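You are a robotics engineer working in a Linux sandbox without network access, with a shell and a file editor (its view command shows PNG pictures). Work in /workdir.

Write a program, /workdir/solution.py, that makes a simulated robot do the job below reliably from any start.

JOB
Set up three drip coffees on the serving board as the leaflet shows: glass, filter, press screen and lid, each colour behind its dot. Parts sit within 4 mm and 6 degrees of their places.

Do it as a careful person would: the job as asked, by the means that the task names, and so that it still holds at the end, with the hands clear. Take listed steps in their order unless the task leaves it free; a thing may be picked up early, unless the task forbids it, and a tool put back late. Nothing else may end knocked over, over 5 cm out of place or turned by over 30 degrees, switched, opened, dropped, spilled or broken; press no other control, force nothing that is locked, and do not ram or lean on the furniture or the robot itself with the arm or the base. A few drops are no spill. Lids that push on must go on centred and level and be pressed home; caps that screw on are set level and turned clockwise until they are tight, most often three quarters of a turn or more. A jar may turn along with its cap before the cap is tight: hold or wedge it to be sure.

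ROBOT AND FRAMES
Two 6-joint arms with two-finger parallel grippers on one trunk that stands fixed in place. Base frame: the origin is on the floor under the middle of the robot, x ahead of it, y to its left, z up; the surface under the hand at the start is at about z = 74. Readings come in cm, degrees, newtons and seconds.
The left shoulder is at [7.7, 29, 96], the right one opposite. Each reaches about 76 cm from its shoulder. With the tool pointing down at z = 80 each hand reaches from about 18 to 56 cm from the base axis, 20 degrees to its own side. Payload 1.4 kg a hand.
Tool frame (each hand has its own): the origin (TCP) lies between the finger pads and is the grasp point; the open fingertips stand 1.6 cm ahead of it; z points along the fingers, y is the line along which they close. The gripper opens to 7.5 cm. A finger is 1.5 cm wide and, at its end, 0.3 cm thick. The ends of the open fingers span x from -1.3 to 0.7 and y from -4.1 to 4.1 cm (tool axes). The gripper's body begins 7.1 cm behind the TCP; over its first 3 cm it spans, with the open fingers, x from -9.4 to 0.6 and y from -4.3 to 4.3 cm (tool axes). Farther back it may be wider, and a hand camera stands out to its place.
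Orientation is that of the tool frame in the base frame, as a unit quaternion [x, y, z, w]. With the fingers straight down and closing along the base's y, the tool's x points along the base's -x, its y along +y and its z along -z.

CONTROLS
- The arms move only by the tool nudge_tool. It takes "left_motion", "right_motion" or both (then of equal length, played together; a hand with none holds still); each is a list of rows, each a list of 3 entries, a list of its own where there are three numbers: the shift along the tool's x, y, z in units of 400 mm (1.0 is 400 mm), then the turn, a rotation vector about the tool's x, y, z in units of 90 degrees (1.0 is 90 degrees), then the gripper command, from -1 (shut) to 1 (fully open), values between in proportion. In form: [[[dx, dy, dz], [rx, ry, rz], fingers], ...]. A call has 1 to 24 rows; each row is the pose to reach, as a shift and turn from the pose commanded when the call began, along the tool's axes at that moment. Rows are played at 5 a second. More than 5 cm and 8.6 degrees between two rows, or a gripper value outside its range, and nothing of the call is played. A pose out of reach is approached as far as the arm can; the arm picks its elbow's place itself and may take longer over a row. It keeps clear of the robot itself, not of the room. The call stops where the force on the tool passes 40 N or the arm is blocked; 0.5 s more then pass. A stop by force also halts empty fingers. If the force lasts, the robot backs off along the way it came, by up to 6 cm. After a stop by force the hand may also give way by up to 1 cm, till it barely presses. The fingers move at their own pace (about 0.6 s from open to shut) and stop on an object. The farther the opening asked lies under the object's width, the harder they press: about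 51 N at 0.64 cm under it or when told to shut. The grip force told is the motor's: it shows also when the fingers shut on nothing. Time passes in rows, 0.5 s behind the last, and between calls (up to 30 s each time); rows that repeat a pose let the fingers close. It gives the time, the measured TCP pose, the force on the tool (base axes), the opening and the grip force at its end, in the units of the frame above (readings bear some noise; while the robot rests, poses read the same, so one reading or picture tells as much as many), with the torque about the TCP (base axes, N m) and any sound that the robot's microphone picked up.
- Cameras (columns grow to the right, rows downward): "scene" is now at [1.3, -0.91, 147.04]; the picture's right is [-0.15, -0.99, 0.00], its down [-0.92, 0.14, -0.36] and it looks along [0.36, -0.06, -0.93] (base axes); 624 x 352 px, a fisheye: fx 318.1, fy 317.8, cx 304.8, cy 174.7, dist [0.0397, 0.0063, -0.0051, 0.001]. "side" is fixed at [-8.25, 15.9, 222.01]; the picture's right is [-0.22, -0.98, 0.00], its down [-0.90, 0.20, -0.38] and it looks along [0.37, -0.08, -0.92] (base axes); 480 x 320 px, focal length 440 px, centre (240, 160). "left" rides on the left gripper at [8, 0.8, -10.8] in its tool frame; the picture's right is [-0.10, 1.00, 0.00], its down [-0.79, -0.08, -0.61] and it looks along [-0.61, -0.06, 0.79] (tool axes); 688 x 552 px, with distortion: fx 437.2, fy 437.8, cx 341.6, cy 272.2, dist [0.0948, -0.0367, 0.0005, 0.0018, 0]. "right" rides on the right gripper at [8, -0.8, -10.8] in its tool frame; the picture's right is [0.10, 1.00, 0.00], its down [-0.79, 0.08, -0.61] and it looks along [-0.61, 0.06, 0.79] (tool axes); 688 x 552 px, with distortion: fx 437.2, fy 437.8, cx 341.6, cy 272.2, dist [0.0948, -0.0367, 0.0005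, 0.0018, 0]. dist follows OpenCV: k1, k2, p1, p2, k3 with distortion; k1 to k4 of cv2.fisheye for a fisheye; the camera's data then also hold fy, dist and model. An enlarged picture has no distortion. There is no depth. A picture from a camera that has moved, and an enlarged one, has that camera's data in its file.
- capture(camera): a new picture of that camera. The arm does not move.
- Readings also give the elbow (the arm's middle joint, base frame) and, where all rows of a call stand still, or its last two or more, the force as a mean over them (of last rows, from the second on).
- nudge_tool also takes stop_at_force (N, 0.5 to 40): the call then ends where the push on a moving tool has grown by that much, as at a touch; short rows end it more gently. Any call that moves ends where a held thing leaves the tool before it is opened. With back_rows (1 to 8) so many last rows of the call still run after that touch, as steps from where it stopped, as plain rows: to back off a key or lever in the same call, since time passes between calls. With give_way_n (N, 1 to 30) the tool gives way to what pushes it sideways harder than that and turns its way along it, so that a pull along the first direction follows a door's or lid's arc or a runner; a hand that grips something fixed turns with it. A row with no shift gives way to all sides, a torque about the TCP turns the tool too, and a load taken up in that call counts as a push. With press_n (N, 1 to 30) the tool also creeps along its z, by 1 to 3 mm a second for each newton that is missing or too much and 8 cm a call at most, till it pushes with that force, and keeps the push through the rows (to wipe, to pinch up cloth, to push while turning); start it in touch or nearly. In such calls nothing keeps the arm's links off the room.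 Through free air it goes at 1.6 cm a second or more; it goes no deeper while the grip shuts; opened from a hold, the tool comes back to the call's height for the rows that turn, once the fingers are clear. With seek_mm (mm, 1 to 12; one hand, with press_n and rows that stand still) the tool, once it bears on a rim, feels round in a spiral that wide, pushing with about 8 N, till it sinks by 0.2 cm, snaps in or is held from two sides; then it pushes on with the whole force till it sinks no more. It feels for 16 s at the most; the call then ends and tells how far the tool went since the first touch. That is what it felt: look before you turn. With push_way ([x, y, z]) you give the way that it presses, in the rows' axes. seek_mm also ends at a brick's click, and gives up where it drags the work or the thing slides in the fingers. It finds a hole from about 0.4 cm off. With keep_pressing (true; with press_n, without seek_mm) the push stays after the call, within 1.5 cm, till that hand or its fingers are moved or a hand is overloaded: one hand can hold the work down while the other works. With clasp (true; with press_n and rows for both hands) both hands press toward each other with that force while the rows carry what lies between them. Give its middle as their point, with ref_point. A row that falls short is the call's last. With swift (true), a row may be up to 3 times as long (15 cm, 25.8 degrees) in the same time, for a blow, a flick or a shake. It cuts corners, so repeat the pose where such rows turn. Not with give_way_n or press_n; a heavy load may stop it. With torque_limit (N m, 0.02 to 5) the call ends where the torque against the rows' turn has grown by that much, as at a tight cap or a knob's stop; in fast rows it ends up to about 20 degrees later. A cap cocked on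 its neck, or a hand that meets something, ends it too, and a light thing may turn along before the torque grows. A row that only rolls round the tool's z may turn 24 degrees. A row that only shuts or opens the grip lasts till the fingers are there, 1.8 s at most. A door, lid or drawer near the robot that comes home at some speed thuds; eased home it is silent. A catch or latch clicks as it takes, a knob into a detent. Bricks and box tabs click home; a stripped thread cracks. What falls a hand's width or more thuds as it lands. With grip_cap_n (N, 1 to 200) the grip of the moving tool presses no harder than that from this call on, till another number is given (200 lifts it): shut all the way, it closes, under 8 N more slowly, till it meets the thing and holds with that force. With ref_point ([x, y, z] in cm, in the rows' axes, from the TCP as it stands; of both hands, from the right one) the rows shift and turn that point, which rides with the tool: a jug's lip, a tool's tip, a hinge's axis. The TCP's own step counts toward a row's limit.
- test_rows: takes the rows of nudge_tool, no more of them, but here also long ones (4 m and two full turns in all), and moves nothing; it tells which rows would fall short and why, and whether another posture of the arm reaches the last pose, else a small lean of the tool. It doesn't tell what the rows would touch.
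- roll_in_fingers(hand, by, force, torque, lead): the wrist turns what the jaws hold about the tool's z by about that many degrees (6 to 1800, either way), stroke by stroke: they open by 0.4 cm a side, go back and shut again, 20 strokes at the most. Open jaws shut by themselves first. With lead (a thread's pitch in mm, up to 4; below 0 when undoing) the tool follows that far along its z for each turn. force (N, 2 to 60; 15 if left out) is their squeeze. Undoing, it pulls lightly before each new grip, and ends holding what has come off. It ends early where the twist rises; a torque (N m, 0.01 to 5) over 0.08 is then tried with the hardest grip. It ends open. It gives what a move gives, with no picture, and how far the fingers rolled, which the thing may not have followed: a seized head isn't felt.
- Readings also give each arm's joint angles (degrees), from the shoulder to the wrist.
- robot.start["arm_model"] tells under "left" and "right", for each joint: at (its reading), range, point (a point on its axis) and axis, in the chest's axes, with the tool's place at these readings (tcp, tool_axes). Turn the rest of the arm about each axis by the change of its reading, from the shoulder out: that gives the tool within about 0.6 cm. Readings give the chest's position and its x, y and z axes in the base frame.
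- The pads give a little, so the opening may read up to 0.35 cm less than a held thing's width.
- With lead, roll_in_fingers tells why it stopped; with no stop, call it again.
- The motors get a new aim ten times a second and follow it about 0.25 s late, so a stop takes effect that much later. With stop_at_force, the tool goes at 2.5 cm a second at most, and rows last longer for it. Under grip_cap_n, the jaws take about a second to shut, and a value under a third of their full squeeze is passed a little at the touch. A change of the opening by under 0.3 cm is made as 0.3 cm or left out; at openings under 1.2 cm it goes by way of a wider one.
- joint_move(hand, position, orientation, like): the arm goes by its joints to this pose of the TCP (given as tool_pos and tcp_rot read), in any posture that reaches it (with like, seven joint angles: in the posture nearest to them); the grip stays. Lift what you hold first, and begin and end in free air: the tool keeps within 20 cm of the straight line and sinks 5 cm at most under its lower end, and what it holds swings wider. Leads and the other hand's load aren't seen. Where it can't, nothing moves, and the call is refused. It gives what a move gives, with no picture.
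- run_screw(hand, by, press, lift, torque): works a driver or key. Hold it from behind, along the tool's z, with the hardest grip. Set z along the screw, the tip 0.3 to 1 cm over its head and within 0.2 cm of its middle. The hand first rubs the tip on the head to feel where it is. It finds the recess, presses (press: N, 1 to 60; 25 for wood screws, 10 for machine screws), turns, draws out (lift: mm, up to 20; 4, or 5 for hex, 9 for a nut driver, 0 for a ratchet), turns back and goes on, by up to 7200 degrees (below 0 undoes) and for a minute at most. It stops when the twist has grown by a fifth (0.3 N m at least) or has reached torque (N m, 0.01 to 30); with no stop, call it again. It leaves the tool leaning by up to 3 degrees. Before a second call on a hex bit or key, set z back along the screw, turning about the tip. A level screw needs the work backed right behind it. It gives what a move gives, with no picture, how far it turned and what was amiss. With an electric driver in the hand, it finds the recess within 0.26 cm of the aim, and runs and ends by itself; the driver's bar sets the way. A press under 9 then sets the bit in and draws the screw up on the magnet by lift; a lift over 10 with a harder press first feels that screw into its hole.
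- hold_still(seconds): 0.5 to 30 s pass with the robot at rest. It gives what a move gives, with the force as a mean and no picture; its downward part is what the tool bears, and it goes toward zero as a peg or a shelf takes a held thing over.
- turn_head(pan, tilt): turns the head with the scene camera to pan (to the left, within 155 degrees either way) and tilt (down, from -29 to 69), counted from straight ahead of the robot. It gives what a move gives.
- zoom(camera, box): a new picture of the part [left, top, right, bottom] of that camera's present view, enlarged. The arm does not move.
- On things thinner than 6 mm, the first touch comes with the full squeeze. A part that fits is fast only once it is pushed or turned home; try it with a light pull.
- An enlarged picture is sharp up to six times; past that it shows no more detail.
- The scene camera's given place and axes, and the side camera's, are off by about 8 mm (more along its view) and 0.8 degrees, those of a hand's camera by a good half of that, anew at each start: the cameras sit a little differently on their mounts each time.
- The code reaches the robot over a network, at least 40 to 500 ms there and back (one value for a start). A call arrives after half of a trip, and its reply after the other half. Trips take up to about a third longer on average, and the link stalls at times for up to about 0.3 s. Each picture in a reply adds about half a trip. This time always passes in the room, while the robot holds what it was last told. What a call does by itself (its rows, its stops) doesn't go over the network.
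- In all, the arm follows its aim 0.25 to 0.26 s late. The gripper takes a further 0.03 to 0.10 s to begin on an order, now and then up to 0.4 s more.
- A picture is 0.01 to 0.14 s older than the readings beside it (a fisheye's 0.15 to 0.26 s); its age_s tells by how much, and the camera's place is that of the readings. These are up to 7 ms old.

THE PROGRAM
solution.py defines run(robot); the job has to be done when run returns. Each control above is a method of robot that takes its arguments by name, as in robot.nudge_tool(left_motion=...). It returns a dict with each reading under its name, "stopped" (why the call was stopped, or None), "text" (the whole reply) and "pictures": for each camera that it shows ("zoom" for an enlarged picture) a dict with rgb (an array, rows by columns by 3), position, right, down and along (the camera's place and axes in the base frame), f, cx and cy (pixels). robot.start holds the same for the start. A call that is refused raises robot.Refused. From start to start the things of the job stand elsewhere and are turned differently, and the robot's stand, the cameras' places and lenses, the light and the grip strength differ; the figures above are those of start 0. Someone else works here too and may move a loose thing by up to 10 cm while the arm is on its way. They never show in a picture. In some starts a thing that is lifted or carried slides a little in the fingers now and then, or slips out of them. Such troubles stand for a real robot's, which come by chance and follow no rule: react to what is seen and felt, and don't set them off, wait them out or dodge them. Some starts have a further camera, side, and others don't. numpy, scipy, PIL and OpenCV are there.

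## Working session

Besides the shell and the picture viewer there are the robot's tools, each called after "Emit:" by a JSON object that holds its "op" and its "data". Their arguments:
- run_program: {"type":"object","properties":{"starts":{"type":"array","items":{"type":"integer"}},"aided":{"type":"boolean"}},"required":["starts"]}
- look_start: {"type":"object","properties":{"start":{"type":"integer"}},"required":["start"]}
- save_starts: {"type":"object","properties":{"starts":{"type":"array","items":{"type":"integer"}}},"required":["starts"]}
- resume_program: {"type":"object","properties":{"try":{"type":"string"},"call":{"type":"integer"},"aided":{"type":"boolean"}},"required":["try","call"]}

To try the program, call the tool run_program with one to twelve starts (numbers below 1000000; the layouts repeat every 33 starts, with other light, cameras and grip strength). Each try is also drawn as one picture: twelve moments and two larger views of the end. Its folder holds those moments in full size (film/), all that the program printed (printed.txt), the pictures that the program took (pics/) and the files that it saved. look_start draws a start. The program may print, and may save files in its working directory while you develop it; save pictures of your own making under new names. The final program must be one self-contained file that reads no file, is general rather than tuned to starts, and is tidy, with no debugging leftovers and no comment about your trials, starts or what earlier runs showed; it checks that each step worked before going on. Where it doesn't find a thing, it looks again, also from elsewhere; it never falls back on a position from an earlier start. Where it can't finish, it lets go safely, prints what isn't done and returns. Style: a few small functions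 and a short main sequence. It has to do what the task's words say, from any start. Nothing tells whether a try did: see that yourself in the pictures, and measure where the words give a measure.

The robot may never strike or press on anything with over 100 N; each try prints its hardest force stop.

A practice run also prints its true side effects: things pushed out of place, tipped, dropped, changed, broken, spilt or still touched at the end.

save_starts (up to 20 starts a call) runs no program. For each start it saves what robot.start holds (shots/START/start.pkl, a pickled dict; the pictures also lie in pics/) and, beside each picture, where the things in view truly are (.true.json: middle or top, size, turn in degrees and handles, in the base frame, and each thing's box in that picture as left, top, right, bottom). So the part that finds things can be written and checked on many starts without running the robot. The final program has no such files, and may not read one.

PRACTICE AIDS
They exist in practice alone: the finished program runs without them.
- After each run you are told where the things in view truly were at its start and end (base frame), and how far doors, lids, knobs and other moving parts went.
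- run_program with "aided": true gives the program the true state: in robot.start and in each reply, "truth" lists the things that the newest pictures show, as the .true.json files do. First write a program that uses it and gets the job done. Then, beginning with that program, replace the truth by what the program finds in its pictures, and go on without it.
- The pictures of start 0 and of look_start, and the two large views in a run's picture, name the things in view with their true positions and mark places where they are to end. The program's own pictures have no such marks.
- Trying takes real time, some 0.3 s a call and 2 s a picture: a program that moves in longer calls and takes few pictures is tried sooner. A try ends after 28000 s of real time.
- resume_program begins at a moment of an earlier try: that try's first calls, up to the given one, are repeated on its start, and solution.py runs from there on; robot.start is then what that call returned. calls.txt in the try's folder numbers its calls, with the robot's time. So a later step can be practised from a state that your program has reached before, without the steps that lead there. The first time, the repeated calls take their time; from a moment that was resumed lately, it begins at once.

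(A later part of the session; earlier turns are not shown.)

Emit:
{"op": "run_program", "data": {"starts": [5,10,13,14,15,16,17,25,27,30,31,32], "aided": true}}

```text
start 5: the program ran to its end; ended at 372 s after 146 calls; force stops 0; side effects: none; picture: runs/024_start5/film.png
truly, at the start (base frame, cm): coffee glass middle [40.2, 15.8, 77.8], turned -125.0 degrees; coffee filter middle [38.9, 50.8, 76.9], turned -64.0 degrees; press screen middle [49.0, -13.7, 75.6], turned 84.0 degrees; filter lid middle [51.3, -40.5, 75.4], turned -99.0 degrees; coffee glass middle [65.0, 28.8, 77.8], turned -84.0 degrees; coffee filter middle [55.0, 41.4, 76.9], turned -101.0 degrees; press screen middle [65.1, -17.6, 75.6], turned -91.0 degrees; filter lid middle [67.8, -27.8, 75.4], turned -93.0 degrees; coffee glass middle [53.6, 31.1, 77.8], turned -100.0 degrees; coffee filter middle [72.6, 48.5, 76.9], turned -27.0 degrees; press screen middle [40.3, -24.0, 75.6], turned -89.0 degrees; filter lid middle [50.8, -28.6, 75.4], turned 10.0 degrees
truly, at the end (base frame, cm): coffee glass middle [54.8, -3.5, 79.0], turned -152.0 degrees; coffee filter middle [38.9, 50.8, 76.9], turned -64.0 degrees; press screen middle [49.0, -13.7, 75.6], turned 84.0 degrees; filter lid middle [51.3, -40.5, 75.4], turned -99.0 degrees; coffee glass middle [54.7, 7.0, 79.0], turned -107.0 degrees; coffee filter middle [55.0, 41.4, 76.9], turned -101.0 degrees; press screen middle [65.1, -17.6, 75.6], turned -91.0 degrees; filter lid middle [67.8, -27.8, 75.4], turned -93.0 degrees; coffee glass middle [42.9, 44.9, 76.6], turned -76.0 degrees; coffee filter middle [72.6, 48.5, 76.9], turned -27.0 degrees; press screen middle [40.3, -24.0, 75.6], turned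 -89.0 degrees; filter lid middle [50.8, -28.6, 75.4], turned 10.0 degrees
Looking again: the left arm did not get there (stopped in row 6 (left hand): the held thing left the tool; the commanded pose is now the measured one).
Looking again: no glass is found within reach.
Looking again: no glass is found within reach.
Looking again: no glass is found within reach.
Looking again: no glass is found within reach.
Looking again: no glass is found within reach.
Looking again: no glass is found within reach.
Looking again: no glass is found within reach.
Not done: glass, red filter, screen, red lid, yellow filter, screen, yellow lid, blue filter, screen, blue lid
calls 146 pics 62 cpu 116

start 10: the program ran to its end; ended at 684 s after 371 calls; force stops 0; side effects: none; picture: runs/024_start10/film.png
truly, at the start (base frame, cm): coffee glass middle [41.9, 14.6, 77.8], turned 135.0 degrees; coffee filter middle [33.1, 29.1, 76.9], turned -94.0 degrees; press screen middle [37.0, -23.6, 75.6], turned -81.0 degrees; filter lid middle [45.1, -47.6, 75.4], turned -71.0 degrees; coffee glass middle [57.5, 12.8, 77.8], turned -170.0 degrees; coffee filter middle [55.1, 23.9, 76.9], turned -180.0 degrees; press screen middle [49.4, -28.5, 75.6], turned 125.0 degrees; filter lid middle [62.1, -41.6, 75.4], turned -126.0 degrees; coffee glass middle [45.7, 24.6, 77.8], turned -86.0 degrees; coffee filter middle [67.7, 30.9, 76.9], turned -83.0 degrees; press screen middle [32.3, -36.4, 75.6], turned 160.0 degrees; filter lid middle [63.3, -53.8, 75.4], turned -110.0 degrees; serving board middle [48.7, -8.0, 75.1], turned -90.0 degrees
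truly, at the end (base frame, cm): coffee glass middle [49.8, -18.4, 79.0], turned 100.0 degrees; coffee filter middle [49.7, 2.5, 85.0], turned -125.0 degrees; press screen middle [49.8, -18.5, 86.1], turned -75.0 degrees; filter lid middle [49.8, 2.4, 88.7], turned -9.0 degrees; coffee glass middle [49.6, 2.5, 79.0], turned 176.0 degrees; coffee filter middle [49.7, -7.8, 85.0], turned 146.0 degrees; press screen middle [49.8, -7.9, 86.1], turned 161.0 degrees; filter lid middle [49.8, -7.9, 88.7], turned -87.0 degrees; coffee glass middle [49.8, -7.9, 79.0], turned -117.0 degrees; coffee filter middle [49.8, -18.5, 85.0], turned -165.0 degrees; press screen middle [49.9, 2.5, 86.1], turned -150.0 degrees; filter lid middle [49.7, -18.4, 88.7], turned -73.0 degrees
Looking again: dropped on purpose.
Looking again: dropped on purpose.
Looking again: dropped on purpose.
Looking again: dropped on purpose.
calls 371 pics 122 cpu 112

start 13: the program ran to its end; ended at 676 s after 355 calls; force stops 0; side effects: none; picture: runs/024_start13/film.png
truly, at the start (base frame, cm): coffee glass middle [42.5, 15.2, 77.8], turned -106.0 degrees; coffee filter middle [35.5, 38.6, 76.9], turned 21.0 degrees; press screen middle [43.7, -31.7, 75.6], turned -83.0 degrees; filter lid middle [32.7, -43.3, 75.4], turned -95.0 degrees; coffee glass middle [55.4, 13.8, 77.8], turned -73.0 degrees; coffee filter middle [65.5, 23.9, 76.9], turned -70.0 degrees; press screen middle [59.6, -24.4, 75.6], turned 176.0 degrees; filter lid middle [49.1, -40.8, 75.4], turned -65.0 degrees; coffee glass middle [39.7, 23.5, 77.8], turned -94.0 degrees; coffee filter middle [61.9, 35.5, 76.9], turned -74.0 degrees; press screen middle [50.9, -31.2, 75.6], turned -110.0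 degrees; filter lid middle [66.8, -46.3, 75.4], turned -90.0 degrees
truly, at the end (base frame, cm): coffee glass middle [49.9, -18.5, 79.0], turned -144.0 degrees; coffee filter middle [49.7, 2.6, 85.0], turned -29.0 degrees; press screen middle [49.7, 2.5, 86.1], turned -42.0 degrees; filter lid middle [49.8, 2.5, 88.7], turned -33.0 degrees; coffee glass middle [49.6, 2.6, 79.0], turned -88.0 degrees; coffee filter middle [49.6, -8.0, 85.0], turned -104.0 degrees; press screen middle [49.6, -18.4, 86.1], turned -179.0 degrees; filter lid middle [49.7, -8.0, 88.7], turned -24.0 degrees; coffee glass middle [49.5, -8.0, 79.0], turned -123.0 degrees; coffee filter middle [49.7, -18.4, 85.0], turned -160.0 degrees; press screen middle [49.7, -8.0, 86.1], turned -166.0 degrees; filter lid middle [49.6, -18.4, 88.7], turned -61.0 degrees
Looking again: the screen is not where it was.
Looking again: dropped on purpose.
Looking again: dropped on purpose.
Looking again: dropped on purpose.
calls 355 pics 123 cpu 107

start 14: the program ran to its end; ended at 575 s after 369 calls; force stops 0; side effects: none; picture: runs/024_start14/film.png
truly, at the start (base frame, cm): coffee glass middle [31.0, 12.1, 77.8], turned -6.0 degrees; coffee filter middle [36.7, 35.7, 76.9], turned -51.0 degrees; press screen middle [41.2, -31.4, 75.6], turned -90.0 degrees; filter lid middle [45.5, -40.0, 75.4], turned -108.0 degrees; coffee glass middle [56.8, 14.7, 77.8], turned -68.0 degrees; coffee filter middle [52.1, 26.1, 76.9], turned -100.0 degrees; press screen middle [58.7, -28.6, 75.6], turned -72.0 degrees; filter lid middle [67.8, -32.8, 75.4], turned -86.0 degrees; coffee glass middle [38.7, 21.5, 77.8], turned -58.0 degrees; coffee filter middle [65.6, 31.4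, 76.9], turned -94.0 degrees; press screen middle [48.7, -29.7, 75.6], turned -83.0 degrees; filter lid middle [48.7, -54.9, 75.4], turned -56.0 degrees; serving board middle [48.7, -8.0, 75.1], turned -90.0 degrees
truly, at the end (base frame, cm): coffee glass middle [49.7, -18.4, 79.0], turned -56.0 degrees; coffee filter middle [49.5, 2.6, 85.0], turned -94.0 degrees; press screen middle [49.8, -18.4, 86.1], turned -98.0 degrees; filter lid middle [49.6, 2.6, 88.7], turned -56.0 degrees; coffee glass middle [49.5, 2.5, 79.0], turned -83.0 degrees; coffee filter middle [49.7, -8.0, 85.0], turned -135.0 degrees; press screen middle [49.6, -8.2, 86.1], turned -48.0 degrees; filter lid middle [49.7, -8.0, 88.7], turned -57.0 degrees; coffee glass middle [49.8, -8.1, 79.0], turned -81.0 degrees; coffee filter middle [49.7, -18.3, 85.0], turned -133.0 degrees; press screen middle [49.6, 2.6, 86.1], turned -31.0 degrees; filter lid middle [49.7, -18.4, 88.7], turned -9.0 degrees
Looking again: dropped on purpose.
Looking again: dropped on purpose.
Looking again: dropped on purpose.
Looking again: dropped on purpose.
Looking again: the board is not found.
calls 369 pics 120 cpu 103

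start 15: the program ran to its end; ended at 708 s after 323 calls; force stops 0; side effects: none; picture: runs/024_start15/film.png
truly, at the start (base frame, cm): coffee glass middle [33.0, 20.4, 77.8], turned 177.0 degrees; coffee filter middle [40.8, 55.2, 76.9], turned -103.0 degrees; press screen middle [40.1, -8.8, 75.6], turned -68.0 degrees; filter lid middle [41.0, -34.5, 75.4], turned -108.0 degrees; coffee glass middle [57.1, 34.0, 77.8], turned -22.0 degrees; coffee filter middle [54.9, 44.1, 76.9], turned -90.0 degrees; press screen middle [60.4, -7.7, 75.6], turned -85.0 degrees; filter lid middle [62.2, -19.8, 75.4], turned -91.0 degrees; coffee glass middle [44.3, 41.0, 77.8], turned -103.0 degrees; coffee filter middle [53.6, 55.6, 76.9], turned -112.0 degrees; press screen middle [46.8, -21.0, 75.6], turned -81.0 degrees; filter lid middle [54.3, -33.4, 75.4], turned -28.0 degrees
truly, at the end (base frame, cm): coffee glass middle [49.9, 1.4, 79.0], turned 163.0 degrees; coffee filter middle [49.7, 22.4, 85.0], turned -148.0 degrees; press screen middle [38.3, 15.2, 75.4], turned -151.0 degrees; filter lid middle [41.0, -34.5, 75.4], turned -108.0 degrees; coffee glass middle [49.7, 22.4, 79.0], turned -37.0 degrees; coffee filter middle [49.7, 12.0, 85.0], turned -129.0 degrees; press screen middle [49.7, 12.2, 86.1], turned -65.0 degrees; filter lid middle [62.2, -19.8, 75.4], turned -91.0 degrees; coffee glass middle [49.7, 12.0, 79.0], turned -141.0 degrees; coffee filter middle [49.7, 1.5, 85.0], turned -173.0 degrees; press screen middle [49.7, 22.4, 86.1], turned -37.0 degrees; filter lid middle [54.3, -33.4, 75.4], turned -28.0 degrees
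Looking again: dropped on purpose.
Looking again: dropped on purpose.
Looking again: dropped on purpose.
Looking again: dropped on purpose.
Looking again: no screen is found within reach.
Looking again: no screen is found within reach.
Looking again: no screen is found within reach.
Looking again: no screen is found within reach.
Looking again: no screen is found within reach.
Looking again: no screen is found within reach.
Looking again: no screen is found within reach.
Not done: red lid, yellow lid, screen, blue lid
calls 323 pics 124 cpu 157

start 16: the program ran to its end; ended at 569 s after 336 calls; force stops 0; side effects: none; picture: runs/024_start16/film.png
truly, at the start (base frame, cm): coffee glass middle [39.2, 15.0, 77.8], turned -74.0 degrees; coffee filter middle [33.7, 28.0, 76.9], turned -107.0 degrees; press screen middle [46.0, -31.9, 75.6], turned -72.0 degrees; filter lid middle [42.3, -50.1, 75.4], turned -89.0 degrees; coffee glass middle [54.4, 14.4, 77.8], turned -116.0 degrees; coffee filter middle [66.4, 18.8, 76.9], turned -64.0 degrees; press screen middle [61.0, -18.6, 75.6], turned -56.0 degrees; filter lid middle [51.3, -40.1, 75.4], turned -107.0 degrees; coffee glass middle [45.4, 24.7, 77.8], turned -65.0 degrees; coffee filter middle [66.8, 35.8, 76.9], turned 46.0 degrees; press screen middle [34.4, -31.2, 75.6], turned -69.0 degrees; filter lid middle [53.7, -55.1, 75.4], turned -111.0 degrees; serving board middle [48.7, -8.0, 75.1], turned -90.0 degrees
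truly, at the end (base frame, cm): coffee glass middle [49.9, -18.4, 79.0], turned -112.0 degrees; coffee filter middle [49.8, 2.5, 85.0], turned -135.0 degrees; press screen middle [49.8, -7.7, 86.1], turned -93.0 degrees; filter lid middle [49.7, 2.6, 88.7], turned -20.0 degrees; coffee glass middle [49.8, 2.6, 79.0], turned -131.0 degrees; coffee filter middle [49.8, -7.9, 85.0], turned -95.0 degrees; press screen middle [49.7, -18.5, 86.1], turned -77.0 degrees; filter lid middle [49.7, -7.7, 88.7], turned -71.0 degrees; coffee glass middle [49.8, -8.0, 79.0], turned -99.0 degrees; coffee filter middle [49.7, -18.5, 85.0], turned -7.0 degrees; press screen middle [49.8, 2.7, 86.1], turned -29.0 degrees; filter lid middle [49.7, -18.5, 88.7], turned -67.0 degrees
Looking again: the glass is not where it was.
Looking again: dropped on purpose.
Looking again: dropped on purpose.
Looking again: dropped on purpose.
Looking again: dropped on purpose.
calls 336 pics 115 cpu 99

start 17: the program ran to its end; ended at 807 s after 362 calls; force stops 0; side effects: none; picture: runs/024_start17/film.png
truly, at the start (base frame, cm): coffee glass middle [39.7, 16.0, 77.8], turned -29.0 degrees; coffee filter middle [39.2, 43.3, 76.9], turned -89.0 degrees; press screen middle [36.7, -3.1, 75.6], turned -94.0 degrees; filter lid middle [46.7, -29.0, 75.4], turned -108.0 degrees; coffee glass middle [49.5, 28.5, 77.8], turned -87.0 degrees; coffee filter middle [70.6, 37.4, 76.9], turned -111.0 degrees; press screen middle [49.2, -14.3, 75.6], turned -68.0 degrees; filter lid middle [64.9, -27.1, 75.4], turned -72.0 degrees; coffee glass middle [50.7, 38.2, 77.8], turned -94.0 degrees; coffee filter middle [68.9, 53.2, 76.9], turned -120.0 degrees; press screen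 middle [58.4, -16.3, 75.6], turned -62.0 degrees; filter lid middle [67.8, -37.3, 75.4], turned -63.0 degrees
truly, at the end (base frame, cm): coffee glass middle [54.6, -3.5, 79.0], turned -56.0 degrees; coffee filter middle [54.6, 17.5, 85.0], turned -128.0 degrees; press screen middle [54.7, 17.6, 86.1], turned -64.0 degrees; filter lid middle [46.7, -29.0, 75.4], turned -108.0 degrees; coffee glass middle [54.7, 6.9, 79.0], turned -115.0 degrees; coffee filter middle [54.7, 7.1, 85.0], turned -143.0 degrees; press screen middle [50.0, -14.2, 75.4], turned 46.0 degrees; filter lid middle [64.9, -27.1, 75.4], turned -72.0 degrees; coffee glass middle [54.7, 17.4, 79.0], turned -119.0 degrees; coffee filter middle [54.6, -3.4, 85.0], turned 157.0 degrees; press screen middle [54.7, 7.2, 86.1], turned -41.0 degrees; filter lid middle [67.8, -37.3, 75.4], turned -63.0 degrees
Looking again: dropped on purpose.
Looking again: dropped on purpose.
Looking again: dropped on purpose.
Looking again: the screen is not where it was.
Looking again: dropped on purpose.
Looking again: no screen is found within reach.
Looking again: no screen is found within reach.
Looking again: no screen is found within reach.
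Looking again: no screen is found within reach.
Looking again: no screen is found within reach.
Looking again: no screen is found within reach.
Looking again: no screen is found within reach.
Not done: red lid, yellow lid, screen, blue lid
calls 362 pics 137 cpu 162

start 25: the program ran to its end; ended at 694 s after 379 calls; force stops 0; side effects: none; picture: runs/024_start25/film.png
truly, at the start (base frame, cm): coffee glass middle [44.6, 19.7, 77.8], turned -86.0 degrees; coffee filter middle [41.5, 37.7, 76.9], turned -86.0 degrees; press screen middle [39.4, -18.7, 75.6], turned -31.0 degrees; filter lid middle [37.7, -44.2, 75.4], turned -55.0 degrees; coffee glass middle [57.0, 19.4, 77.8], turned -109.0 degrees; coffee filter middle [60.6, 30.0, 76.9], turned -90.0 degrees; press screen middle [55.5, -23.4, 75.6], turned -108.0 degrees; filter lid middle [48.1, -32.1, 75.4], turned -61.0 degrees; coffee glass middle [50.9, 29.5, 77.8], turned -79.0 degrees; coffee filter middle [55.4, 43.2, 76.9], turned -95.0 degrees; press screen middle [39.8, -29.8, 75.6], turned -98.0 degrees; filter lid middle [61.4, -38.4, 75.4], turned -122.0 degrees; serving board middle [53.7, -3.0, 75.1], turned -90.0 degrees
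truly, at the end (base frame, cm): coffee glass middle [54.8, -13.5, 79.0], turned -119.0 degrees; coffee filter middle [54.8, 7.5, 85.0], turned -122.0 degrees; press screen middle [54.7, 7.6, 86.1], turned 0.0 degrees; filter lid middle [54.8, 7.6, 88.7], turned 5.0 degrees; coffee glass middle [54.7, 7.5, 79.0], turned -131.0 degrees; coffee filter middle [54.8, -2.9, 85.0], turned -124.0 degrees; press screen middle [54.8, -13.4, 86.1], turned -145.0 degrees; filter lid middle [54.7, -2.9, 88.7], turned -27.0 degrees; coffee glass middle [54.9, -3.0, 79.0], turned -114.0 degrees; coffee filter middle [54.9, -13.5, 85.0], turned 173.0 degrees; press screen middle [54.7, -2.8, 86.1], turned -33.0 degrees; filter lid middle [54.9, -13.5, 88.7], turned -94.0 degrees
Looking again: dropped on purpose.
Looking again: dropped on purpose.
Looking again: dropped on purpose.
Looking again: dropped on purpose.
Looking again: the screen is not where it was.
calls 379 pics 130 cpu 117

start 27: the program ran to its end; ended at 767 s after 418 calls; force stops 0; side effects: none; picture: runs/024_start27/film.png
truly, at the start (base frame, cm): coffee glass middle [41.9, 15.0, 77.8], turned -83.0 degrees; coffee filter middle [39.7, 39.6, 76.9], turned -141.0 degrees; press screen middle [43.4, -23.2, 75.6], turned -173.0 degrees; filter lid middle [44.3, -43.1, 75.4], turned -92.0 degrees; coffee glass middle [62.1, 18.9, 77.8], turned -101.0 degrees; coffee filter middle [59.0, 29.3, 76.9], turned -79.0 degrees; press screen middle [55.8, -26.0, 75.6], turned -103.0 degrees; filter lid middle [56.7, -35.7, 75.4], turned -106.0 degrees; coffee glass middle [43.1, 26.9, 77.8], turned 149.0 degrees; coffee filter middle [54.9, 48.0, 76.9], turned 28.0 degrees; press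 screen middle [41.2, -34.9, 75.6], turned -57.0 degrees; filter lid middle [70.2, -46.5, 75.4], turned -72.0 degrees; serving board middle [53.7, -3.0, 75.1], turned -90.0 degrees
truly, at the end (base frame, cm): coffee glass middle [54.8, -13.5, 79.0], turned -115.0 degrees; coffee filter middle [54.9, 7.6, 85.0], turned 179.0 degrees; press screen middle [46.1, -12.1, 76.7], turned -152.0 degrees; filter lid middle [44.3, -43.1, 75.4], turned -92.0 degrees; coffee glass middle [54.8, 7.5, 79.0], turned -115.0 degrees; coffee filter middle [54.7, -3.1, 85.0], turned -100.0 degrees; press screen middle [54.8, -3.0, 86.1], turned 156.0 degrees; filter lid middle [56.7, -35.7, 75.4], turned -106.0 degrees; coffee glass middle [54.7, -3.2, 79.0], turned 120.0 degrees; coffee filter middle [54.7, -13.6, 85.0], turned -64.0 degrees; press screen middle [54.9, 7.8, 86.1], turned -16.0 degrees; filter lid middle [70.2, -46.5, 75.4], turned -72.0 degrees
Looking again: dropped on purpose.
Looking again: dropped on purpose.
Looking again: dropped on purpose.
Looking again: dropped on purpose.
Looking again: the screen is not where it was.
Looking again: the screen is not where it was.
Looking again: the screen is not where it was.
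Looking again: the screen is not where it was.
Looking again: the screen is not where it was.
Looking again: the screen is not where it was.
Looking again: the screen is not where it was.
Not done: red lid, yellow lid, screen, blue lid
calls 418 pics 151 cpu 160

start 30: the program ran to its end; ended at 703 s after 346 calls; force stops 0; side effects: none; picture: runs/024_start30/film.png
truly, at the start (base frame, cm): coffee glass middle [37.2, 12.0, 77.8], turned -94.0 degrees; coffee filter middle [39.9, 33.2, 76.9], turned -119.0 degrees; press screen middle [41.7, -25.5, 75.6], turned -109.0 degrees; filter lid middle [38.7, -40.5, 75.4], turned -83.0 degrees; coffee glass middle [61.1, 18.7, 77.8], turned -80.0 degrees; coffee filter middle [65.3, 28.9, 76.9], turned -106.0 degrees; press screen middle [54.3, -24.9, 75.6], turned -92.0 degrees; filter lid middle [66.2, -33.3, 75.4], turned -16.0 degrees; coffee glass middle [38.9, 20.5, 77.8], turned -92.0 degrees; coffee filter middle [58.2, 46.3, 76.9], turned -63.0 degrees; press screen middle [49.6, -31.7, 75.6], turned 165.0 degrees; filter lid middle [52.1, -49.7, 75.4], turned -55.0 degrees
truly, at the end (base frame, cm): coffee glass middle [54.7, -13.5, 79.0], turned -126.0 degrees; coffee filter middle [54.7, 7.4, 85.0], turned -149.0 degrees; press screen middle [54.7, 7.5, 86.1], turned -75.0 degrees; filter lid middle [38.7, -40.5, 75.4], turned -83.0 degrees; coffee glass middle [54.8, 7.5, 79.0], turned -93.0 degrees; coffee filter middle [54.7, -3.0, 85.0], turned -138.0 degrees; press screen middle [54.8, -2.9, 86.1], turned -71.0 degrees; filter lid middle [66.2, -33.3, 75.4], turned -16.0 degrees; coffee glass middle [54.8, -3.1, 79.0], turned -112.0 degrees; coffee filter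 middle [54.7, -13.5, 85.0], turned -157.0 degrees; press screen middle [48.8, -24.8, 75.4], turned 151.0 degrees; filter lid middle [52.1, -49.7, 75.4], turned -55.0 degrees
Looking again: dropped on purpose.
Looking again: dropped on purpose.
Looking again: dropped on purpose.
Looking again: dropped on purpose.
Looking again: no screen is found within reach.
Looking again: no screen is found within reach.
Looking again: no screen is found within reach.
Looking again: no screen is found within reach.
Looking again: the screen is not where it was.
Looking again: the screen is not where it was.
Looking again: no screen is found within reach.
Not done: red lid, yellow lid, screen, blue lid
calls 346 pics 131 cpu 152

start 31: the program ran to its end; ended at 800 s after 379 calls; force stops 0; side effects: none; picture: runs/024_start31/film.png
truly, at the start (base frame, cm): coffee glass middle [36.4, 16.1, 77.8], turned -81.0 degrees; coffee filter middle [37.6, 33.3, 76.9], turned 142.0 degrees; press screen middle [35.2, -24.2, 75.6], turned -106.0 degrees; filter lid middle [45.8, -39.1, 75.4], turned -83.0 degrees; coffee glass middle [52.4, 13.6, 77.8], turned -147.0 degrees; coffee filter middle [58.5, 24.8, 76.9], turned -94.0 degrees; press screen middle [58.2, -28.8, 75.6], turned -83.0 degrees; filter lid middle [59.7, -43.3, 75.4], turned -96.0 degrees; coffee glass middle [46.6, 22.6, 77.8], turned -96.0 degrees; coffee filter middle [58.4, 36.2, 76.9], turned 47.0 degrees; press screen middle [33.3, -34.5, 75.6], turned -64.0 degrees; filter lid middle [69.4, -52.0, 75.4], turned 50.0 degrees
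truly, at the end (base frame, cm): coffee glass middle [49.8, -18.4, 79.0], turned -125.0 degrees; coffee filter middle [49.6, 2.6, 85.0], turned 104.0 degrees; press screen middle [49.8, -7.9, 86.1], turned -91.0 degrees; filter lid middle [49.7, 2.6, 88.7], turned -33.0 degrees; coffee glass middle [49.8, -8.1, 79.0], turned 157.0 degrees; coffee filter middle [49.7, -8.0, 85.0], turned -129.0 degrees; press screen middle [49.8, -18.5, 86.1], turned -70.0 degrees; filter lid middle [49.8, -44.5, 75.4], turned -84.0 degrees; coffee glass middle [49.6, 2.4, 79.0], turned -121.0 degrees; coffee filter middle [49.7, -18.4, 85.0], turned -38.0 degrees; press screen middle [49.7, 2.6, 86.1], turned -18.0 degrees; filter lid middle [69.4, -52.0, 75.4], turned 50.0 degrees
Looking again: the glass is not where it was.
Looking again: dropped on purpose.
Looking again: dropped on purpose.
Looking again: the fingers missed the lid.
Looking again: the fingers missed the lid.
Looking again: the fingers missed the lid.
Looking again: the fingers missed the lid.
Looking again: the fingers missed the lid.
Looking again: the fingers missed the lid.
Not done: yellow lid, blue lid
calls 379 pics 132 cpu 129

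start 32: the program ran to its end; ended at 546 s after 331 calls; force stops 0; side effects: none; picture: runs/024_start32/film.png
truly, at the start (base frame, cm): coffee glass middle [36.4, 19.3, 77.8], turned -77.0 degrees; coffee filter middle [37.1, 45.8, 76.9], turned -99.0 degrees; press screen middle [34.7, -16.6, 75.6], turned -102.0 degrees; filter lid middle [40.9, -36.0, 75.4], turned -86.0 degrees; coffee glass middle [48.4, 25.1, 77.8], turned -91.0 degrees; coffee filter middle [59.9, 36.5, 76.9], turned -88.0 degrees; press screen middle [53.2, -17.6, 75.6], turned -2.0 degrees; filter lid middle [56.0, -32.6, 75.4], turned -80.0 degrees; coffee glass middle [38.1, 34.4, 77.8], turned 144.0 degrees; coffee filter middle [52.1, 50.0, 76.9], turned -100.0 degrees; press screen middle [47.4, -29.0, 75.6], turned -89.0 degrees; filter lid middle [47.3, -46.4, 75.4], turned -57.0 degrees; serving board middle [48.7, 2.0, 75.1], turned -90.0 degrees
truly, at the end (base frame, cm): coffee glass middle [49.6, -8.4, 79.0], turned -109.0 degrees; coffee filter middle [49.7, 12.5, 85.0], turned -139.0 degrees; press screen middle [49.8, 12.5, 86.1], turned -65.0 degrees; filter lid middle [49.7, 12.6, 88.7], turned -29.0 degrees; coffee glass middle [49.8, 12.3, 79.0], turned -106.0 degrees; coffee filter middle [49.8, 2.1, 85.0], turned -128.0 degrees; press screen middle [49.8, -8.5, 86.1], turned -7.0 degrees; filter lid middle [49.8, 2.2, 88.7], turned -42.0 degrees; coffee glass middle [49.8, 1.9, 79.0], turned 101.0 degrees; coffee filter middle [49.8, -8.4, 85.0], turned 170.0 degrees; press screen middle [49.8, 2.3, 86.1], turned 0.0 degrees; filter lid middle [49.9, -8.5, 88.7], turned -13.0 degrees
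Looking again: the filter is not where it was.
Looking again: dropped on purpose.
Looking again: dropped on purpose.
Looking again: dropped on purpose.
Looking again: dropped on purpose.
calls 331 pics 116 cpu 106
```

```bash
cd /workdir; ls; wc -l src/*; ls runs | tail -30
```

```text
build.sh
dev
pics
runs
shots
solution.py
src
start0
tmp
  204 src/10_shapes.py
  225 src/20_vision.py
  147 src/30_survey.py
  134 src/40_arm.py
  105 src/50_plan.py
  153 src/60_hands.py
  195 src/70_job.py
 1163 total
018_start35
018_start36
018_start37
018_start49
019_start0
019_start1
019_start2
019_start3
019_start4
019_start5
019_start6
019_start7
019_start8
019_start9
020_start3
021_start9
022_start4
023_start4
024_start10
024_start13
024_start14
024_start15
024_start16
024_start17
024_start25
024_start27
024_start30
024_start31
024_start32
024_start5
```

```bash
cd /workdir; cat src/10_shapes.py src/20_vision.py
```

```text
"""Set up three drip coffees: glasses, filters, press screens and lids, in the leaflet's order.

All parts are round, so they are found by matching the outlines of their known shapes to the
edges in a picture. The head camera lays out the table and checks every step; the hand cameras
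steer each grasp and each placing. Lengths are in cm, angles in degrees, poses are 4 x 4.
"""
from collections import namedtuple
from contextlib import suppress
from dataclasses import dataclass, replace
from functools import cached_property
from itertools import islice, product

import cv2
import numpy as np
from numpy.linalg import inv, norm
from scipy.spatial.transform import Rotation


class Setback(Exception):
    """A step went wrong in a way that a fresh look at the table may mend."""


# ---------------------------------------------------------------- shapes

TABLE = 74.0
UP = np.array([0.0, 0.0, 1.0])
HUES = {"red": 0.0, "yellow": 45.0, "blue": 218.0}
ORDER, COLOURED, KNOBBED = ("glass", "filter", "screen", "lid"), ("filter", "lid"), ("screen", "lid")

# hull: (radius, height) from the foot up.
# rings: (radius, height, side, half); side 1 is darker inside, -1 darker outside, 0 either;
#        half 1 shows only toward the viewer, -1 only against the background, 0 all round.
# walls: (radius, height, radius, height, side) of the stretches whose silhouette shows.
Shape = namedtuple("Shape", "hull rings walls")
SHAPES = {
    "glass": Shape(
        [(2.2, 0), (2.4, 0.2), (2.9, 7.5)],
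        [(2.9, 7.5, 1, 0), (2.62, 7.5, -1, 0), (2.4, 0.2, 0, 1)],
        [(2.41, 0.3, 2.88, 7.2, 0)]),
    "filter": Shape(
        [(2.1, 0), (2.37, 0.25), (2.37, 0.59), (3.6, 0.6), (3.9, 0.8), (3.81, 0.9), (2.67, 0.91), (2.67, 5.45),
         (2.76, 5.55), (2.76, 5.8)],
        [(2.54, 5.8, 1, 0), (2.76, 5.77, 0, -1), (3.9, 0.8, 0, 0), (3.81, 0.9, 0, 0)],
        [(2.67, 1.2, 2.67, 5.4, 0)]),
    "screen": Shape(
        [(2.1, 0), (2.3, 0.12), (2.3, 0.6), (0.3, 0.61), (0.3, 1.8), (0.68, 2.0), (0.68, 3.1), (0.6, 3.2)],
        [(2.32, 0.6, 0, 0), (2.16, 0.6, 0, 0), (2.3, 0.12, 0, 1), (0.6, 3.2, 0, -1)],
        [(0.3, 0.7, 0.3, 1.8, 0), (0.68, 2.0, 0.68, 3.1, 0)]),
    "lid": Shape(
        [(2.15, 0), (2.33, 0.2), (2.33, 0.6), (2.88, 0.61), (2.9, 0.83), (2.0, 1.1), (0.55, 1.3),
         (0.72, 1.65), (0.72, 2.7), (0.65, 2.8)],
        [(2.9, 0.83, 0, 0), (2.88, 0.61, 0, 1), (0.66, 2.8, 1, -1)],
        [(0.72, 1.65, 0.72, 2.7, 1)]),
}
COFFEE = 2.4
BOARD_HALF, BOARD_TOP = np.array([6.0, 15.75]), 2.2
RECESSES = [(1.0, 10.5), (1.0, 0.0), (1.0, -10.5)]
RECESS_RADIUS, DOT_RADIUS, DOT_X = 2.61, 1.05, -4.25

# Silhouette of one finger in the tool frame, y counted outward from its pad.
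FINGER = np.array([
    (0.63, 2.40, -5.2), (0.63, 1.90, -3.8), (0.64, 1.35, -2.5), (0.65, 0.93, -1.5),
    (0.65, 0.66, -0.5), (0.66, 0.49, 0.5), (0.66, 0.31, 1.45), (0.6, 0.29, 1.6), (0.6, 0.04, 1.6),
    (-0.49, 0.0, 1.3), (-1.52, 0.02, 0.3), (-2.59, 0.06, -1.0), (-4.27, 0.10, -2.5)])


def pose_of(place=(0, 0, 0), axes=np.eye(3)):
    pose = np.eye(4)
    pose[:3, :3], pose[:3, 3] = axes, place
    return pose


def turn(vector):
    return Rotation.from_rotvec(vector, degrees=True).as_matrix()


def spin_of(pose):
    return Rotation.from_matrix(pose[:3, :3]).as_rotvec(degrees=True)


def about(pivot, axes, shift=0.0):
    """The motion that turns about a point and then shifts."""
    return pose_of(pivot - axes @ pivot + shift, axes)


def apply(pose, points):
    return np.asarray(points, float) @ pose[:3, :3].T + pose[:3, 3]


def unit(vectors):
    return vectors / (norm(vectors, axis=-1, keepdims=True) + 1e-9)


def lean_between(a, b):
    """The turn, as a rotation vector, that brings the upright axis of pose a onto that of pose b."""
    axis = np.cross(a[:3, 2], b[:3, 2])
    return unit(axis) * np.degrees(np.arctan2(norm(axis), a[:3, 2] @ b[:3, 2]))


def bearing(vector):
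    return np.degrees(np.arctan2(vector[1], vector[0]))


def ring(radius, height, side=0, middle=(0, 0), toward=0.0, span=360):
    """Edge samples of a level arc, as rows of point, tangent and dark side."""
    count = max(6, int(radius * span / 12))
    angle = np.radians(toward + span * ((np.arange(count) + 0.5) / count - 0.5))
    cos, sin, one = np.cos(angle), np.sin(angle), np.ones(count)
    return np.c_[middle[0] + radius * cos, middle[1] + radius * sin, height * one,
                 -sin, cos, 0 * one, side * one]


def line(start, end, side=0):
    """Edge samples of a straight edge; side 1 is darker on its left."""
    way = np.subtract(end, start)
    count = max(2, int(norm(way) / 0.25))
    points = start + ((np.arange(count) + 0.5) / count)[:, None] * way
    return np.c_[points, np.tile([*unit(way), side], (count, 1))]


def round_edges(shape, eye):
    toward = bearing(eye)
    edges = [ring(r, z, side, toward=toward + 180 * (half < 0 and eye[2] > z), span=170 if half else 360)
             for r, z, side, half in shape.rings]
    for r0, z0, r1, z1, side in shape.walls:
        level = r0 + (r1 - r0) * (eye[2] - z0) / (z1 - z0)
        graze = np.arccos(np.clip(level / norm(eye[:2]), -1, 1))
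        for sign in (1, -1):
            angle = np.radians(toward) + sign * graze
            out = np.array([np.cos(angle), np.sin(angle), 0])
            edges.append(line(r0 * out + z0 * UP, r1 * out + z1 * UP, side * sign))
    return edges


def board_edges(eye):
    corners = [np.r_[BOARD_HALF * s, BOARD_TOP] for s in ((-1, -1), (1, -1), (1, 1), (-1, 1))]
    edges = [line(a, b, int(np.cross(b - a, eye - a)[2] > 0))
             for a, b in zip(corners, corners[1:] + corners[:1])]
    for x, y in RECESSES:
        edges += [ring(RECESS_RADIUS, BOARD_TOP, 1, (x, y)), ring(DOT_RADIUS, BOARD_TOP, 0, (DOT_X, y))]
    return edges


def board_hides(points, eye, margin):
    """Which points lie under the board's top and do not show through a recess."""
    depth = BOARD_TOP - points[:, 2:]
    through = points[:, :2] + (eye - points)[:, :2] * depth / (eye[2] - points[:, 2:])
    walled = norm(through[:, None] - RECESSES, axis=2).min(1) > RECESS_RADIUS - margin
    return (depth[:, 0] > 0.1) & (abs(through) < BOARD_HALF + margin).all(1) & walled


def finger_outlines(gap):
    return [(FINGER + [0, gap / 2, 0]) * [1, sign, 1] for sign in (1, -1)]


@dataclass(eq=False)
class Thing:
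    """A part, the board or a pair of open fingers; a part's origin is the middle of its foot."""
    kind: str
    pose: np.ndarray
    colour: str = ""

    @property
    def place(self):
        return self.pose[:3, 3]

    @property
    def size(self):
        """Radius and height of a part."""
        return np.max(SHAPES[self.kind].hull, axis=0)

    def moved(self, motion):
        return replace(self, pose=motion @ self.pose)

    def edges(self, eye):
        eye = apply(inv(self.pose), eye)
        if self.kind == "board":
            edges = board_edges(eye)
        elif self.kind == "fingers":
            edges = [line(a, b, side) for outline, side in zip(finger_outlines(7.5), (1, -1))
                     for a, b in zip(outline, outline[1:])]
        else:
            edges = round_edges(SHAPES[self.kind], eye)
        edges = np.vstack(edges)
        return np.c_[apply(self.pose, edges[:, :3]), edges[:, 3:6] @ self.pose[:3, :3].T, edges[:, 6]]

    def hides(self, points, eye, margin):
        """Which points this thing, grown by the margin, hides from the eye."""
        points, eye = apply(inv(self.pose), points), apply(inv(self.pose), eye)
        hidden = np.zeros(len(points), bool)
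        if self.kind not in SHAPES:
            return board_hides(points, eye, margin) if self.kind == "board" else hidden
        rays, middle = unit(eye - points), UP * self.size[1] / 2
        near = norm(np.cross(middle - points, rays), axis=1) < 5.5
        points, rays = points[near], rays[near]
        lengths = ((middle - points) * rays).sum(1)[:, None] + np.arange(-5, 5, 0.15)
        path = points[:, None] + np.clip(lengths, 0.1, norm(eye - points, axis=1)[:, None])[..., None] * rays[:, None]
        radii, heights = np.transpose(SHAPES[self.kind].hull)
        out = np.hypot(path[..., 0], path[..., 1])
        solid = out < np.interp(path[..., 2], heights, radii + margin, 0, 0)
        if self.kind == "filter":
            solid &= (out > 2.4) | (path[..., 2] < COFFEE)
        hidden[near] = solid.any(1)
        return hidden

# ---------------------------------------------------------------- matching outlines to pictures

# share of the outline that lies on edges; merit is that less a toll for an unlikely motion
Match = namedtuple("Match", "motion share merit")


def camera_pose(picture):
    axes = np.transpose([picture["right"], picture["down"], picture["along"]])
    return pose_of(picture["position"], Rotation.from_matrix(axes).as_matrix())


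def to_pixels(picture, points):
    """Pixels of points given in the camera's own frame."""
    depth = np.maximum(points[..., 2], 1e-3)
    x, y = points[..., 0] / depth, points[..., 1] / depth
    r2 = x * x + y * y + 1e-12
    if picture.get("model") == "fisheye":
        angle = np.arctan(np.sqrt(r2))
        gain = angle * np.polyval([*picture["dist"][::-1], 1], angle ** 2) / np.sqrt(r2)
        x, y = x * gain, y * gain
    elif "dist" in picture:
        k1, k2, p1, p2, k3 = picture["dist"]
        gain = np.polyval([k3, k2, k1, 1], np.minimum(r2, 1.5))
        x, y = (x * gain + 2 * p1 * x * y + p2 * (r2 + 2 * x * x),
                y * gain + 2 * p2 * x * y + p1 * (r2 + 2 * y * y))
    return np.stack([x * picture["f"] + picture["cx"],
                     y * picture.get("fy", picture["f"]) + picture["cy"]], -1)


def sample(image, pixels):
    pixels = pixels.astype(np.float32)
    return cv2.remap(image, pixels[..., 0], pixels[..., 1], cv2.INTER_LINEAR, borderMode=cv2.BORDER_REPLICATE)


class View:
    """A picture, the pose of its camera, and the pixels that the gripper leaves free."""

    def __init__(self, picture, pose):
        self.picture, self.pose = picture, pose
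        self.image = cv2.GaussianBlur(picture["rgb"].astype(np.float32), (0, 0), 0.8)
        self.free = np.pad(np.ones(np.subtract(self.image.shape[:2], 6), np.uint8), 3)

    @property
    def eye(self):
        return self.pose[:3, 3]

    def pixels(self, points):
        return to_pixels(self.picture, apply(inv(self.pose), points))

    def scale(self, point):
        """Pixels per cm at a point."""
        return self.picture["f"] / max(apply(inv(self.pose), point)[2], 1.0)

    def shows(self, points):
        return sample(self.free, self.pixels(points)[None])[0] > 0 if len(points) else np.zeros(0, bool)

    def outline(self, things, others=()):
        """The edge samples of the things that lie in the picture and that no thing hides."""
        found = []
        for thing in things:
            edges = thing.edges(self.eye)
            edges = edges[self.shows(edges[:, :3])]
            for other in (*things, *others):
                edges = edges[~other.hides(edges[:, :3], self.eye, -0.04 if other is thing else 0.12)]
            found.append(edges)
        return np.vstack(found)

    def trace(self, edges):
        """Pixels of edge samples, and the unit normals that point to their left."""
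        pixels = self.pixels(edges[:, :3])
        along = unit(self.pixels(edges[:, :3] + 0.01 * edges[:, 3:6]) - pixels)
        return pixels, along[:, ::-1] * [1, -1]

    @cached_property
    def edge_maps(self):
        """Edge evidence at half size for 16 directions: darker that way, then either way."""
        small = cv2.pyrDown(self.image)
        level = cv2.GaussianBlur(small.mean(2), (0, 0), 3)[..., None] + 40
        gx, gy = (cv2.Sobel(small, -1, *d) / level for d in ((1, 0), (0, 1)))
        maps = np.zeros((32, *small.shape[:2]), np.float32)
        for k, angle in enumerate(np.arange(16) * np.pi / 8):
            across = gx * np.float32(np.cos(angle)) + gy * np.float32(np.sin(angle))
            slant = norm(gy * np.float32(np.cos(angle)) - gx * np.float32(np.sin(angle)), axis=2)
            for index, step in ((k, -across.sum(2) / 3 ** 0.5), (k + 16, norm(across, axis=2))):
                step = np.maximum(step - slant, 0)
                maps[index] = cv2.dilate(step / (step + 0.5), np.ones((3, 3)))
        maps[:, self.free[::2, ::2] == 0] = 0.15
        return maps

    def best_shifts(self, edges, reach):
        """Scores and pixel shifts of the best overlays of the edges within reach pixels, well apart."""
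        pixels, normals = self.trace(edges)
        normals = normals * np.where(edges[:, 6:] < 0, -1, 1)
        kinds = np.round(np.arctan2(normals[:, 1], normals[:, 0]) * 8 / np.pi).astype(int) % 16
        half = int(reach / 2) + 1
        _, height, width = self.edge_maps.shape
        total = np.full((2 * half + 1, 2 * half + 1), 0.15 * len(edges), np.float32)
        for kind, (x, y) in zip(kinds + 16 * (edges[:, 6] == 0), np.round(pixels / 2).astype(int) - half):
            x0, y0, x1, y1 = max(x, 0), max(y, 0), min(x + len(total), width), min(y + len(total), height)
            if x0 < x1 and y0 < y1:
                total[y0 - y:y1 - y, x0 - x:x1 - x] += self.edge_maps[kind, y0:y1, x0:x1] - 0.15
        total += cv2.blur(total, (2, 2))
        while True:
            _, score, _, at = cv2.minMaxLoc(total)
            yield score / 2 / max(len(edges), 1), 2.0 * (np.array(at) - half)
            cv2.circle(total, at, 12, 0, -1)

    def best_shift(self, edges, reach):
        return next(self.best_shifts(edges, reach))

    def nearest_edges(self, edges, reach):
        """For each sample: pixels along its normal to the likeliest edge, and that edge's contrast."""
        pixels, normals = self.trace(edges)
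        offsets = np.arange(-reach - 1.5, reach + 1.6, 0.5)
        lines = pixels[:, None] + offsets[:, None] * normals[:, None]
        along = normals[:, None, ::-1] * [1, -1]
        profile = sum(sample(self.image, lines + k * along) for k in (-1.5, 0, 1.5)) / 3
        step = (profile[:, :-4] - profile[:, 4:]) / (profile.mean((1, 2))[:, None, None] + 40)
        side = edges[:, 6:]
        step = np.where(side == 0, norm(step, axis=2), side * step.sum(2) / 3 ** 0.5)
        before, middle, after, offsets = step[:, :-2], step[:, 1:-1], step[:, 2:], offsets[3:-3]
        peaks = np.where((middle > before) & (middle >= after), np.maximum(middle, 0), 0)
        best = np.arange(len(edges)), (np.sqrt(peaks) * np.exp(-(offsets / reach) ** 2)).argmax(1)
        fine = 0.25 * (before - after) / np.minimum(before - 2 * middle + after, -1e-6)
        return offsets[best[1]] + np.clip(fine[best], -0.5, 0.5), peaks[best]

    def is_grey(self, points):
        rgb = np.median(sample(self.image, self.pixels(points)[None])[0], axis=0)
        return rgb.min() > max(0.65 * rgb.max(), 18)

    def colour_at(self, points):
        """Name of the colour that most of the points show, or "" if there is none."""
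        rgb = sample(self.image, self.pixels(points)[None])
        hue, saturation, _ = cv2.cvtColor(rgb, cv2.COLOR_RGB2HSV)[0].T
        shares = {name: np.mean((abs((hue - at + 180) % 360 - 180) < 20) & (saturation > 0.4))
                  for name, at in HUES.items()}
        name = max(shares, key=shares.get)
        return name if shares[name] > 0.5 else ""


def moved_edges(edges, motion):
    return np.c_[apply(motion, edges[:, :3]), edges[:, 3:6] @ motion[:3, :3].T, edges[:, 6]]


def refine(view, outline, motion, spread, reaches):
    """Move an outline as one body, from a first motion on, till it lies on the picture's edges.

    spread tells how far off it may be: cm along x, y, z and degrees about them.
    """
    if len(outline) < 12:
        return Match(motion, 0.0, 0.0)
    origin = outline[:, :3].mean(0)
    for reach in reaches:
        edges = moved_edges(outline, motion)
        offsets, contrast = view.nearest_edges(edges, reach)
        pixels, normals = view.trace(edges)
        slopes = ((view.pixels(edges[:, :3] + 0.01 * np.eye(3)[:, None]) - pixels) * normals).sum(2).T / 0.01
        pivot = apply(motion, origin)
        slopes = np.c_[slopes, np.radians(np.cross(edges[:, :3] - pivot, slopes))]
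        gone = np.r_[pivot - origin, spin_of(motion)]
        prior, step = 1 / np.square(spread), np.zeros(6)
        for _ in range(6):
            weights = contrast / (contrast + 0.1) / (1 + ((offsets - slopes @ step) / (reach / 3)) ** 2)
            step = np.linalg.solve(slopes.T * weights @ slopes + np.diag(prior),
                                   slopes.T * weights @ offsets - prior * gone)
        motion = about(pivot, turn(step[3:]), step[:3]) @ motion
    share = np.mean(contrast / (contrast + 0.05) * np.exp(-(offsets - slopes @ step) ** 2))
    return Match(motion, share, share - 0.015 * prior @ (gone + step) ** 2)


def best_match(view, things, others, motions, spread, reaches):
    """The best fit from several first motions, the first of which decides what is in sight."""
    outline = view.outline([thing.moved(motions[0]) for thing in things], others)
    outline = moved_edges(outline, inv(motions[0]))
    return max((refine(view, outline, motion, spread, reaches) for motion in motions), key=lambda match: match.merit)


def first_guesses(view, edges, reach, depth, lean):
    """Motions that lay the edges roughly over the picture's, the best first, and few at any one spot."""
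    middle = np.median(edges[:, :3], axis=0)
    ray, scale = unit(middle - view.eye), view.scale(middle)
    level, guesses, chosen = unit(np.cross(ray, UP)), [], []
    for far, pitch, roll in product(steps(depth, 0.5), steps(lean, 3.0), steps(min(lean, 6.0), 4.0)):
        motion = about(middle, turn(pitch * level + roll * ray), far * ray)
        overlays = view.best_shifts(moved_edges(edges[::len(edges) // 200 + 1], motion), reach * scale)
        for score, shift in islice(overlays, max(int(reach), 1)):
            aim = middle + view.pose[:3, :2] @ shift / scale
            swing = turn(np.degrees(np.cross(ray, unit(aim - view.eye))))
            guesses.append((score, aim, about(view.eye, swing) @ motion))
    for _, aim, motion in sorted(guesses, key=lambda guess: -guess[0]):
        if len(chosen) < 16 and sum(norm(aim - other) < 2 for other, _ in chosen) < 8:
            chosen.append((aim, motion))
    return [motion for _, motion in chosen]


def locate(view, things, others=(), reach=2.0, depth=1.5, lean=4.0, spread=None):
    """Search for the things around where they are thought to be, then refine the best guesses.

    They may be reach cm off across the view, depth cm along it, and lean by lean degrees.
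    """
    edges = view.outline(things, others)
    if len(edges) < 12:
        return Match(np.eye(4), 0.0, 0.0)
    spread = spread or [max(reach, depth)] * 3 + [lean, lean, lean if things[-1].kind == "board" else 0.2]
    starts = first_guesses(view, edges, reach, depth, lean) + [np.eye(4)]
    match = best_match(view, things, others, starts, spread, (5, 3, 2))
    middle = np.median(edges[:, :3], axis=0)
    ray = unit(middle - view.eye)
    level = unit(np.cross(ray, UP))
    down = 3 * np.cross(ray, level) / view.scale(middle)
    for _ in range(3):
        pivot, last = apply(match.motion, middle), match
        hops = [about(pivot, turn(pitch * min(lean, 2.0) * level), far * ray + drop * down)
                for far, pitch, drop in product((0, -0.4, 0.4), (0, -1, 1), (0, -1, 1)) if abs(pitch) + abs(drop) < 2]
        match = best_match(view, things, others, [hop @ match.motion for hop in hops], spread, (3, 2, 1.5))
        if match.merit < last.merit + 0.02:
            break
    return best_match(view, things, others, [match.motion], spread, (2, 1.5, 1.5))


def steps(limit, step):
    count = int(np.ceil(limit / step - 0.3))
    return step * np.arange(-count, count + 1)
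```

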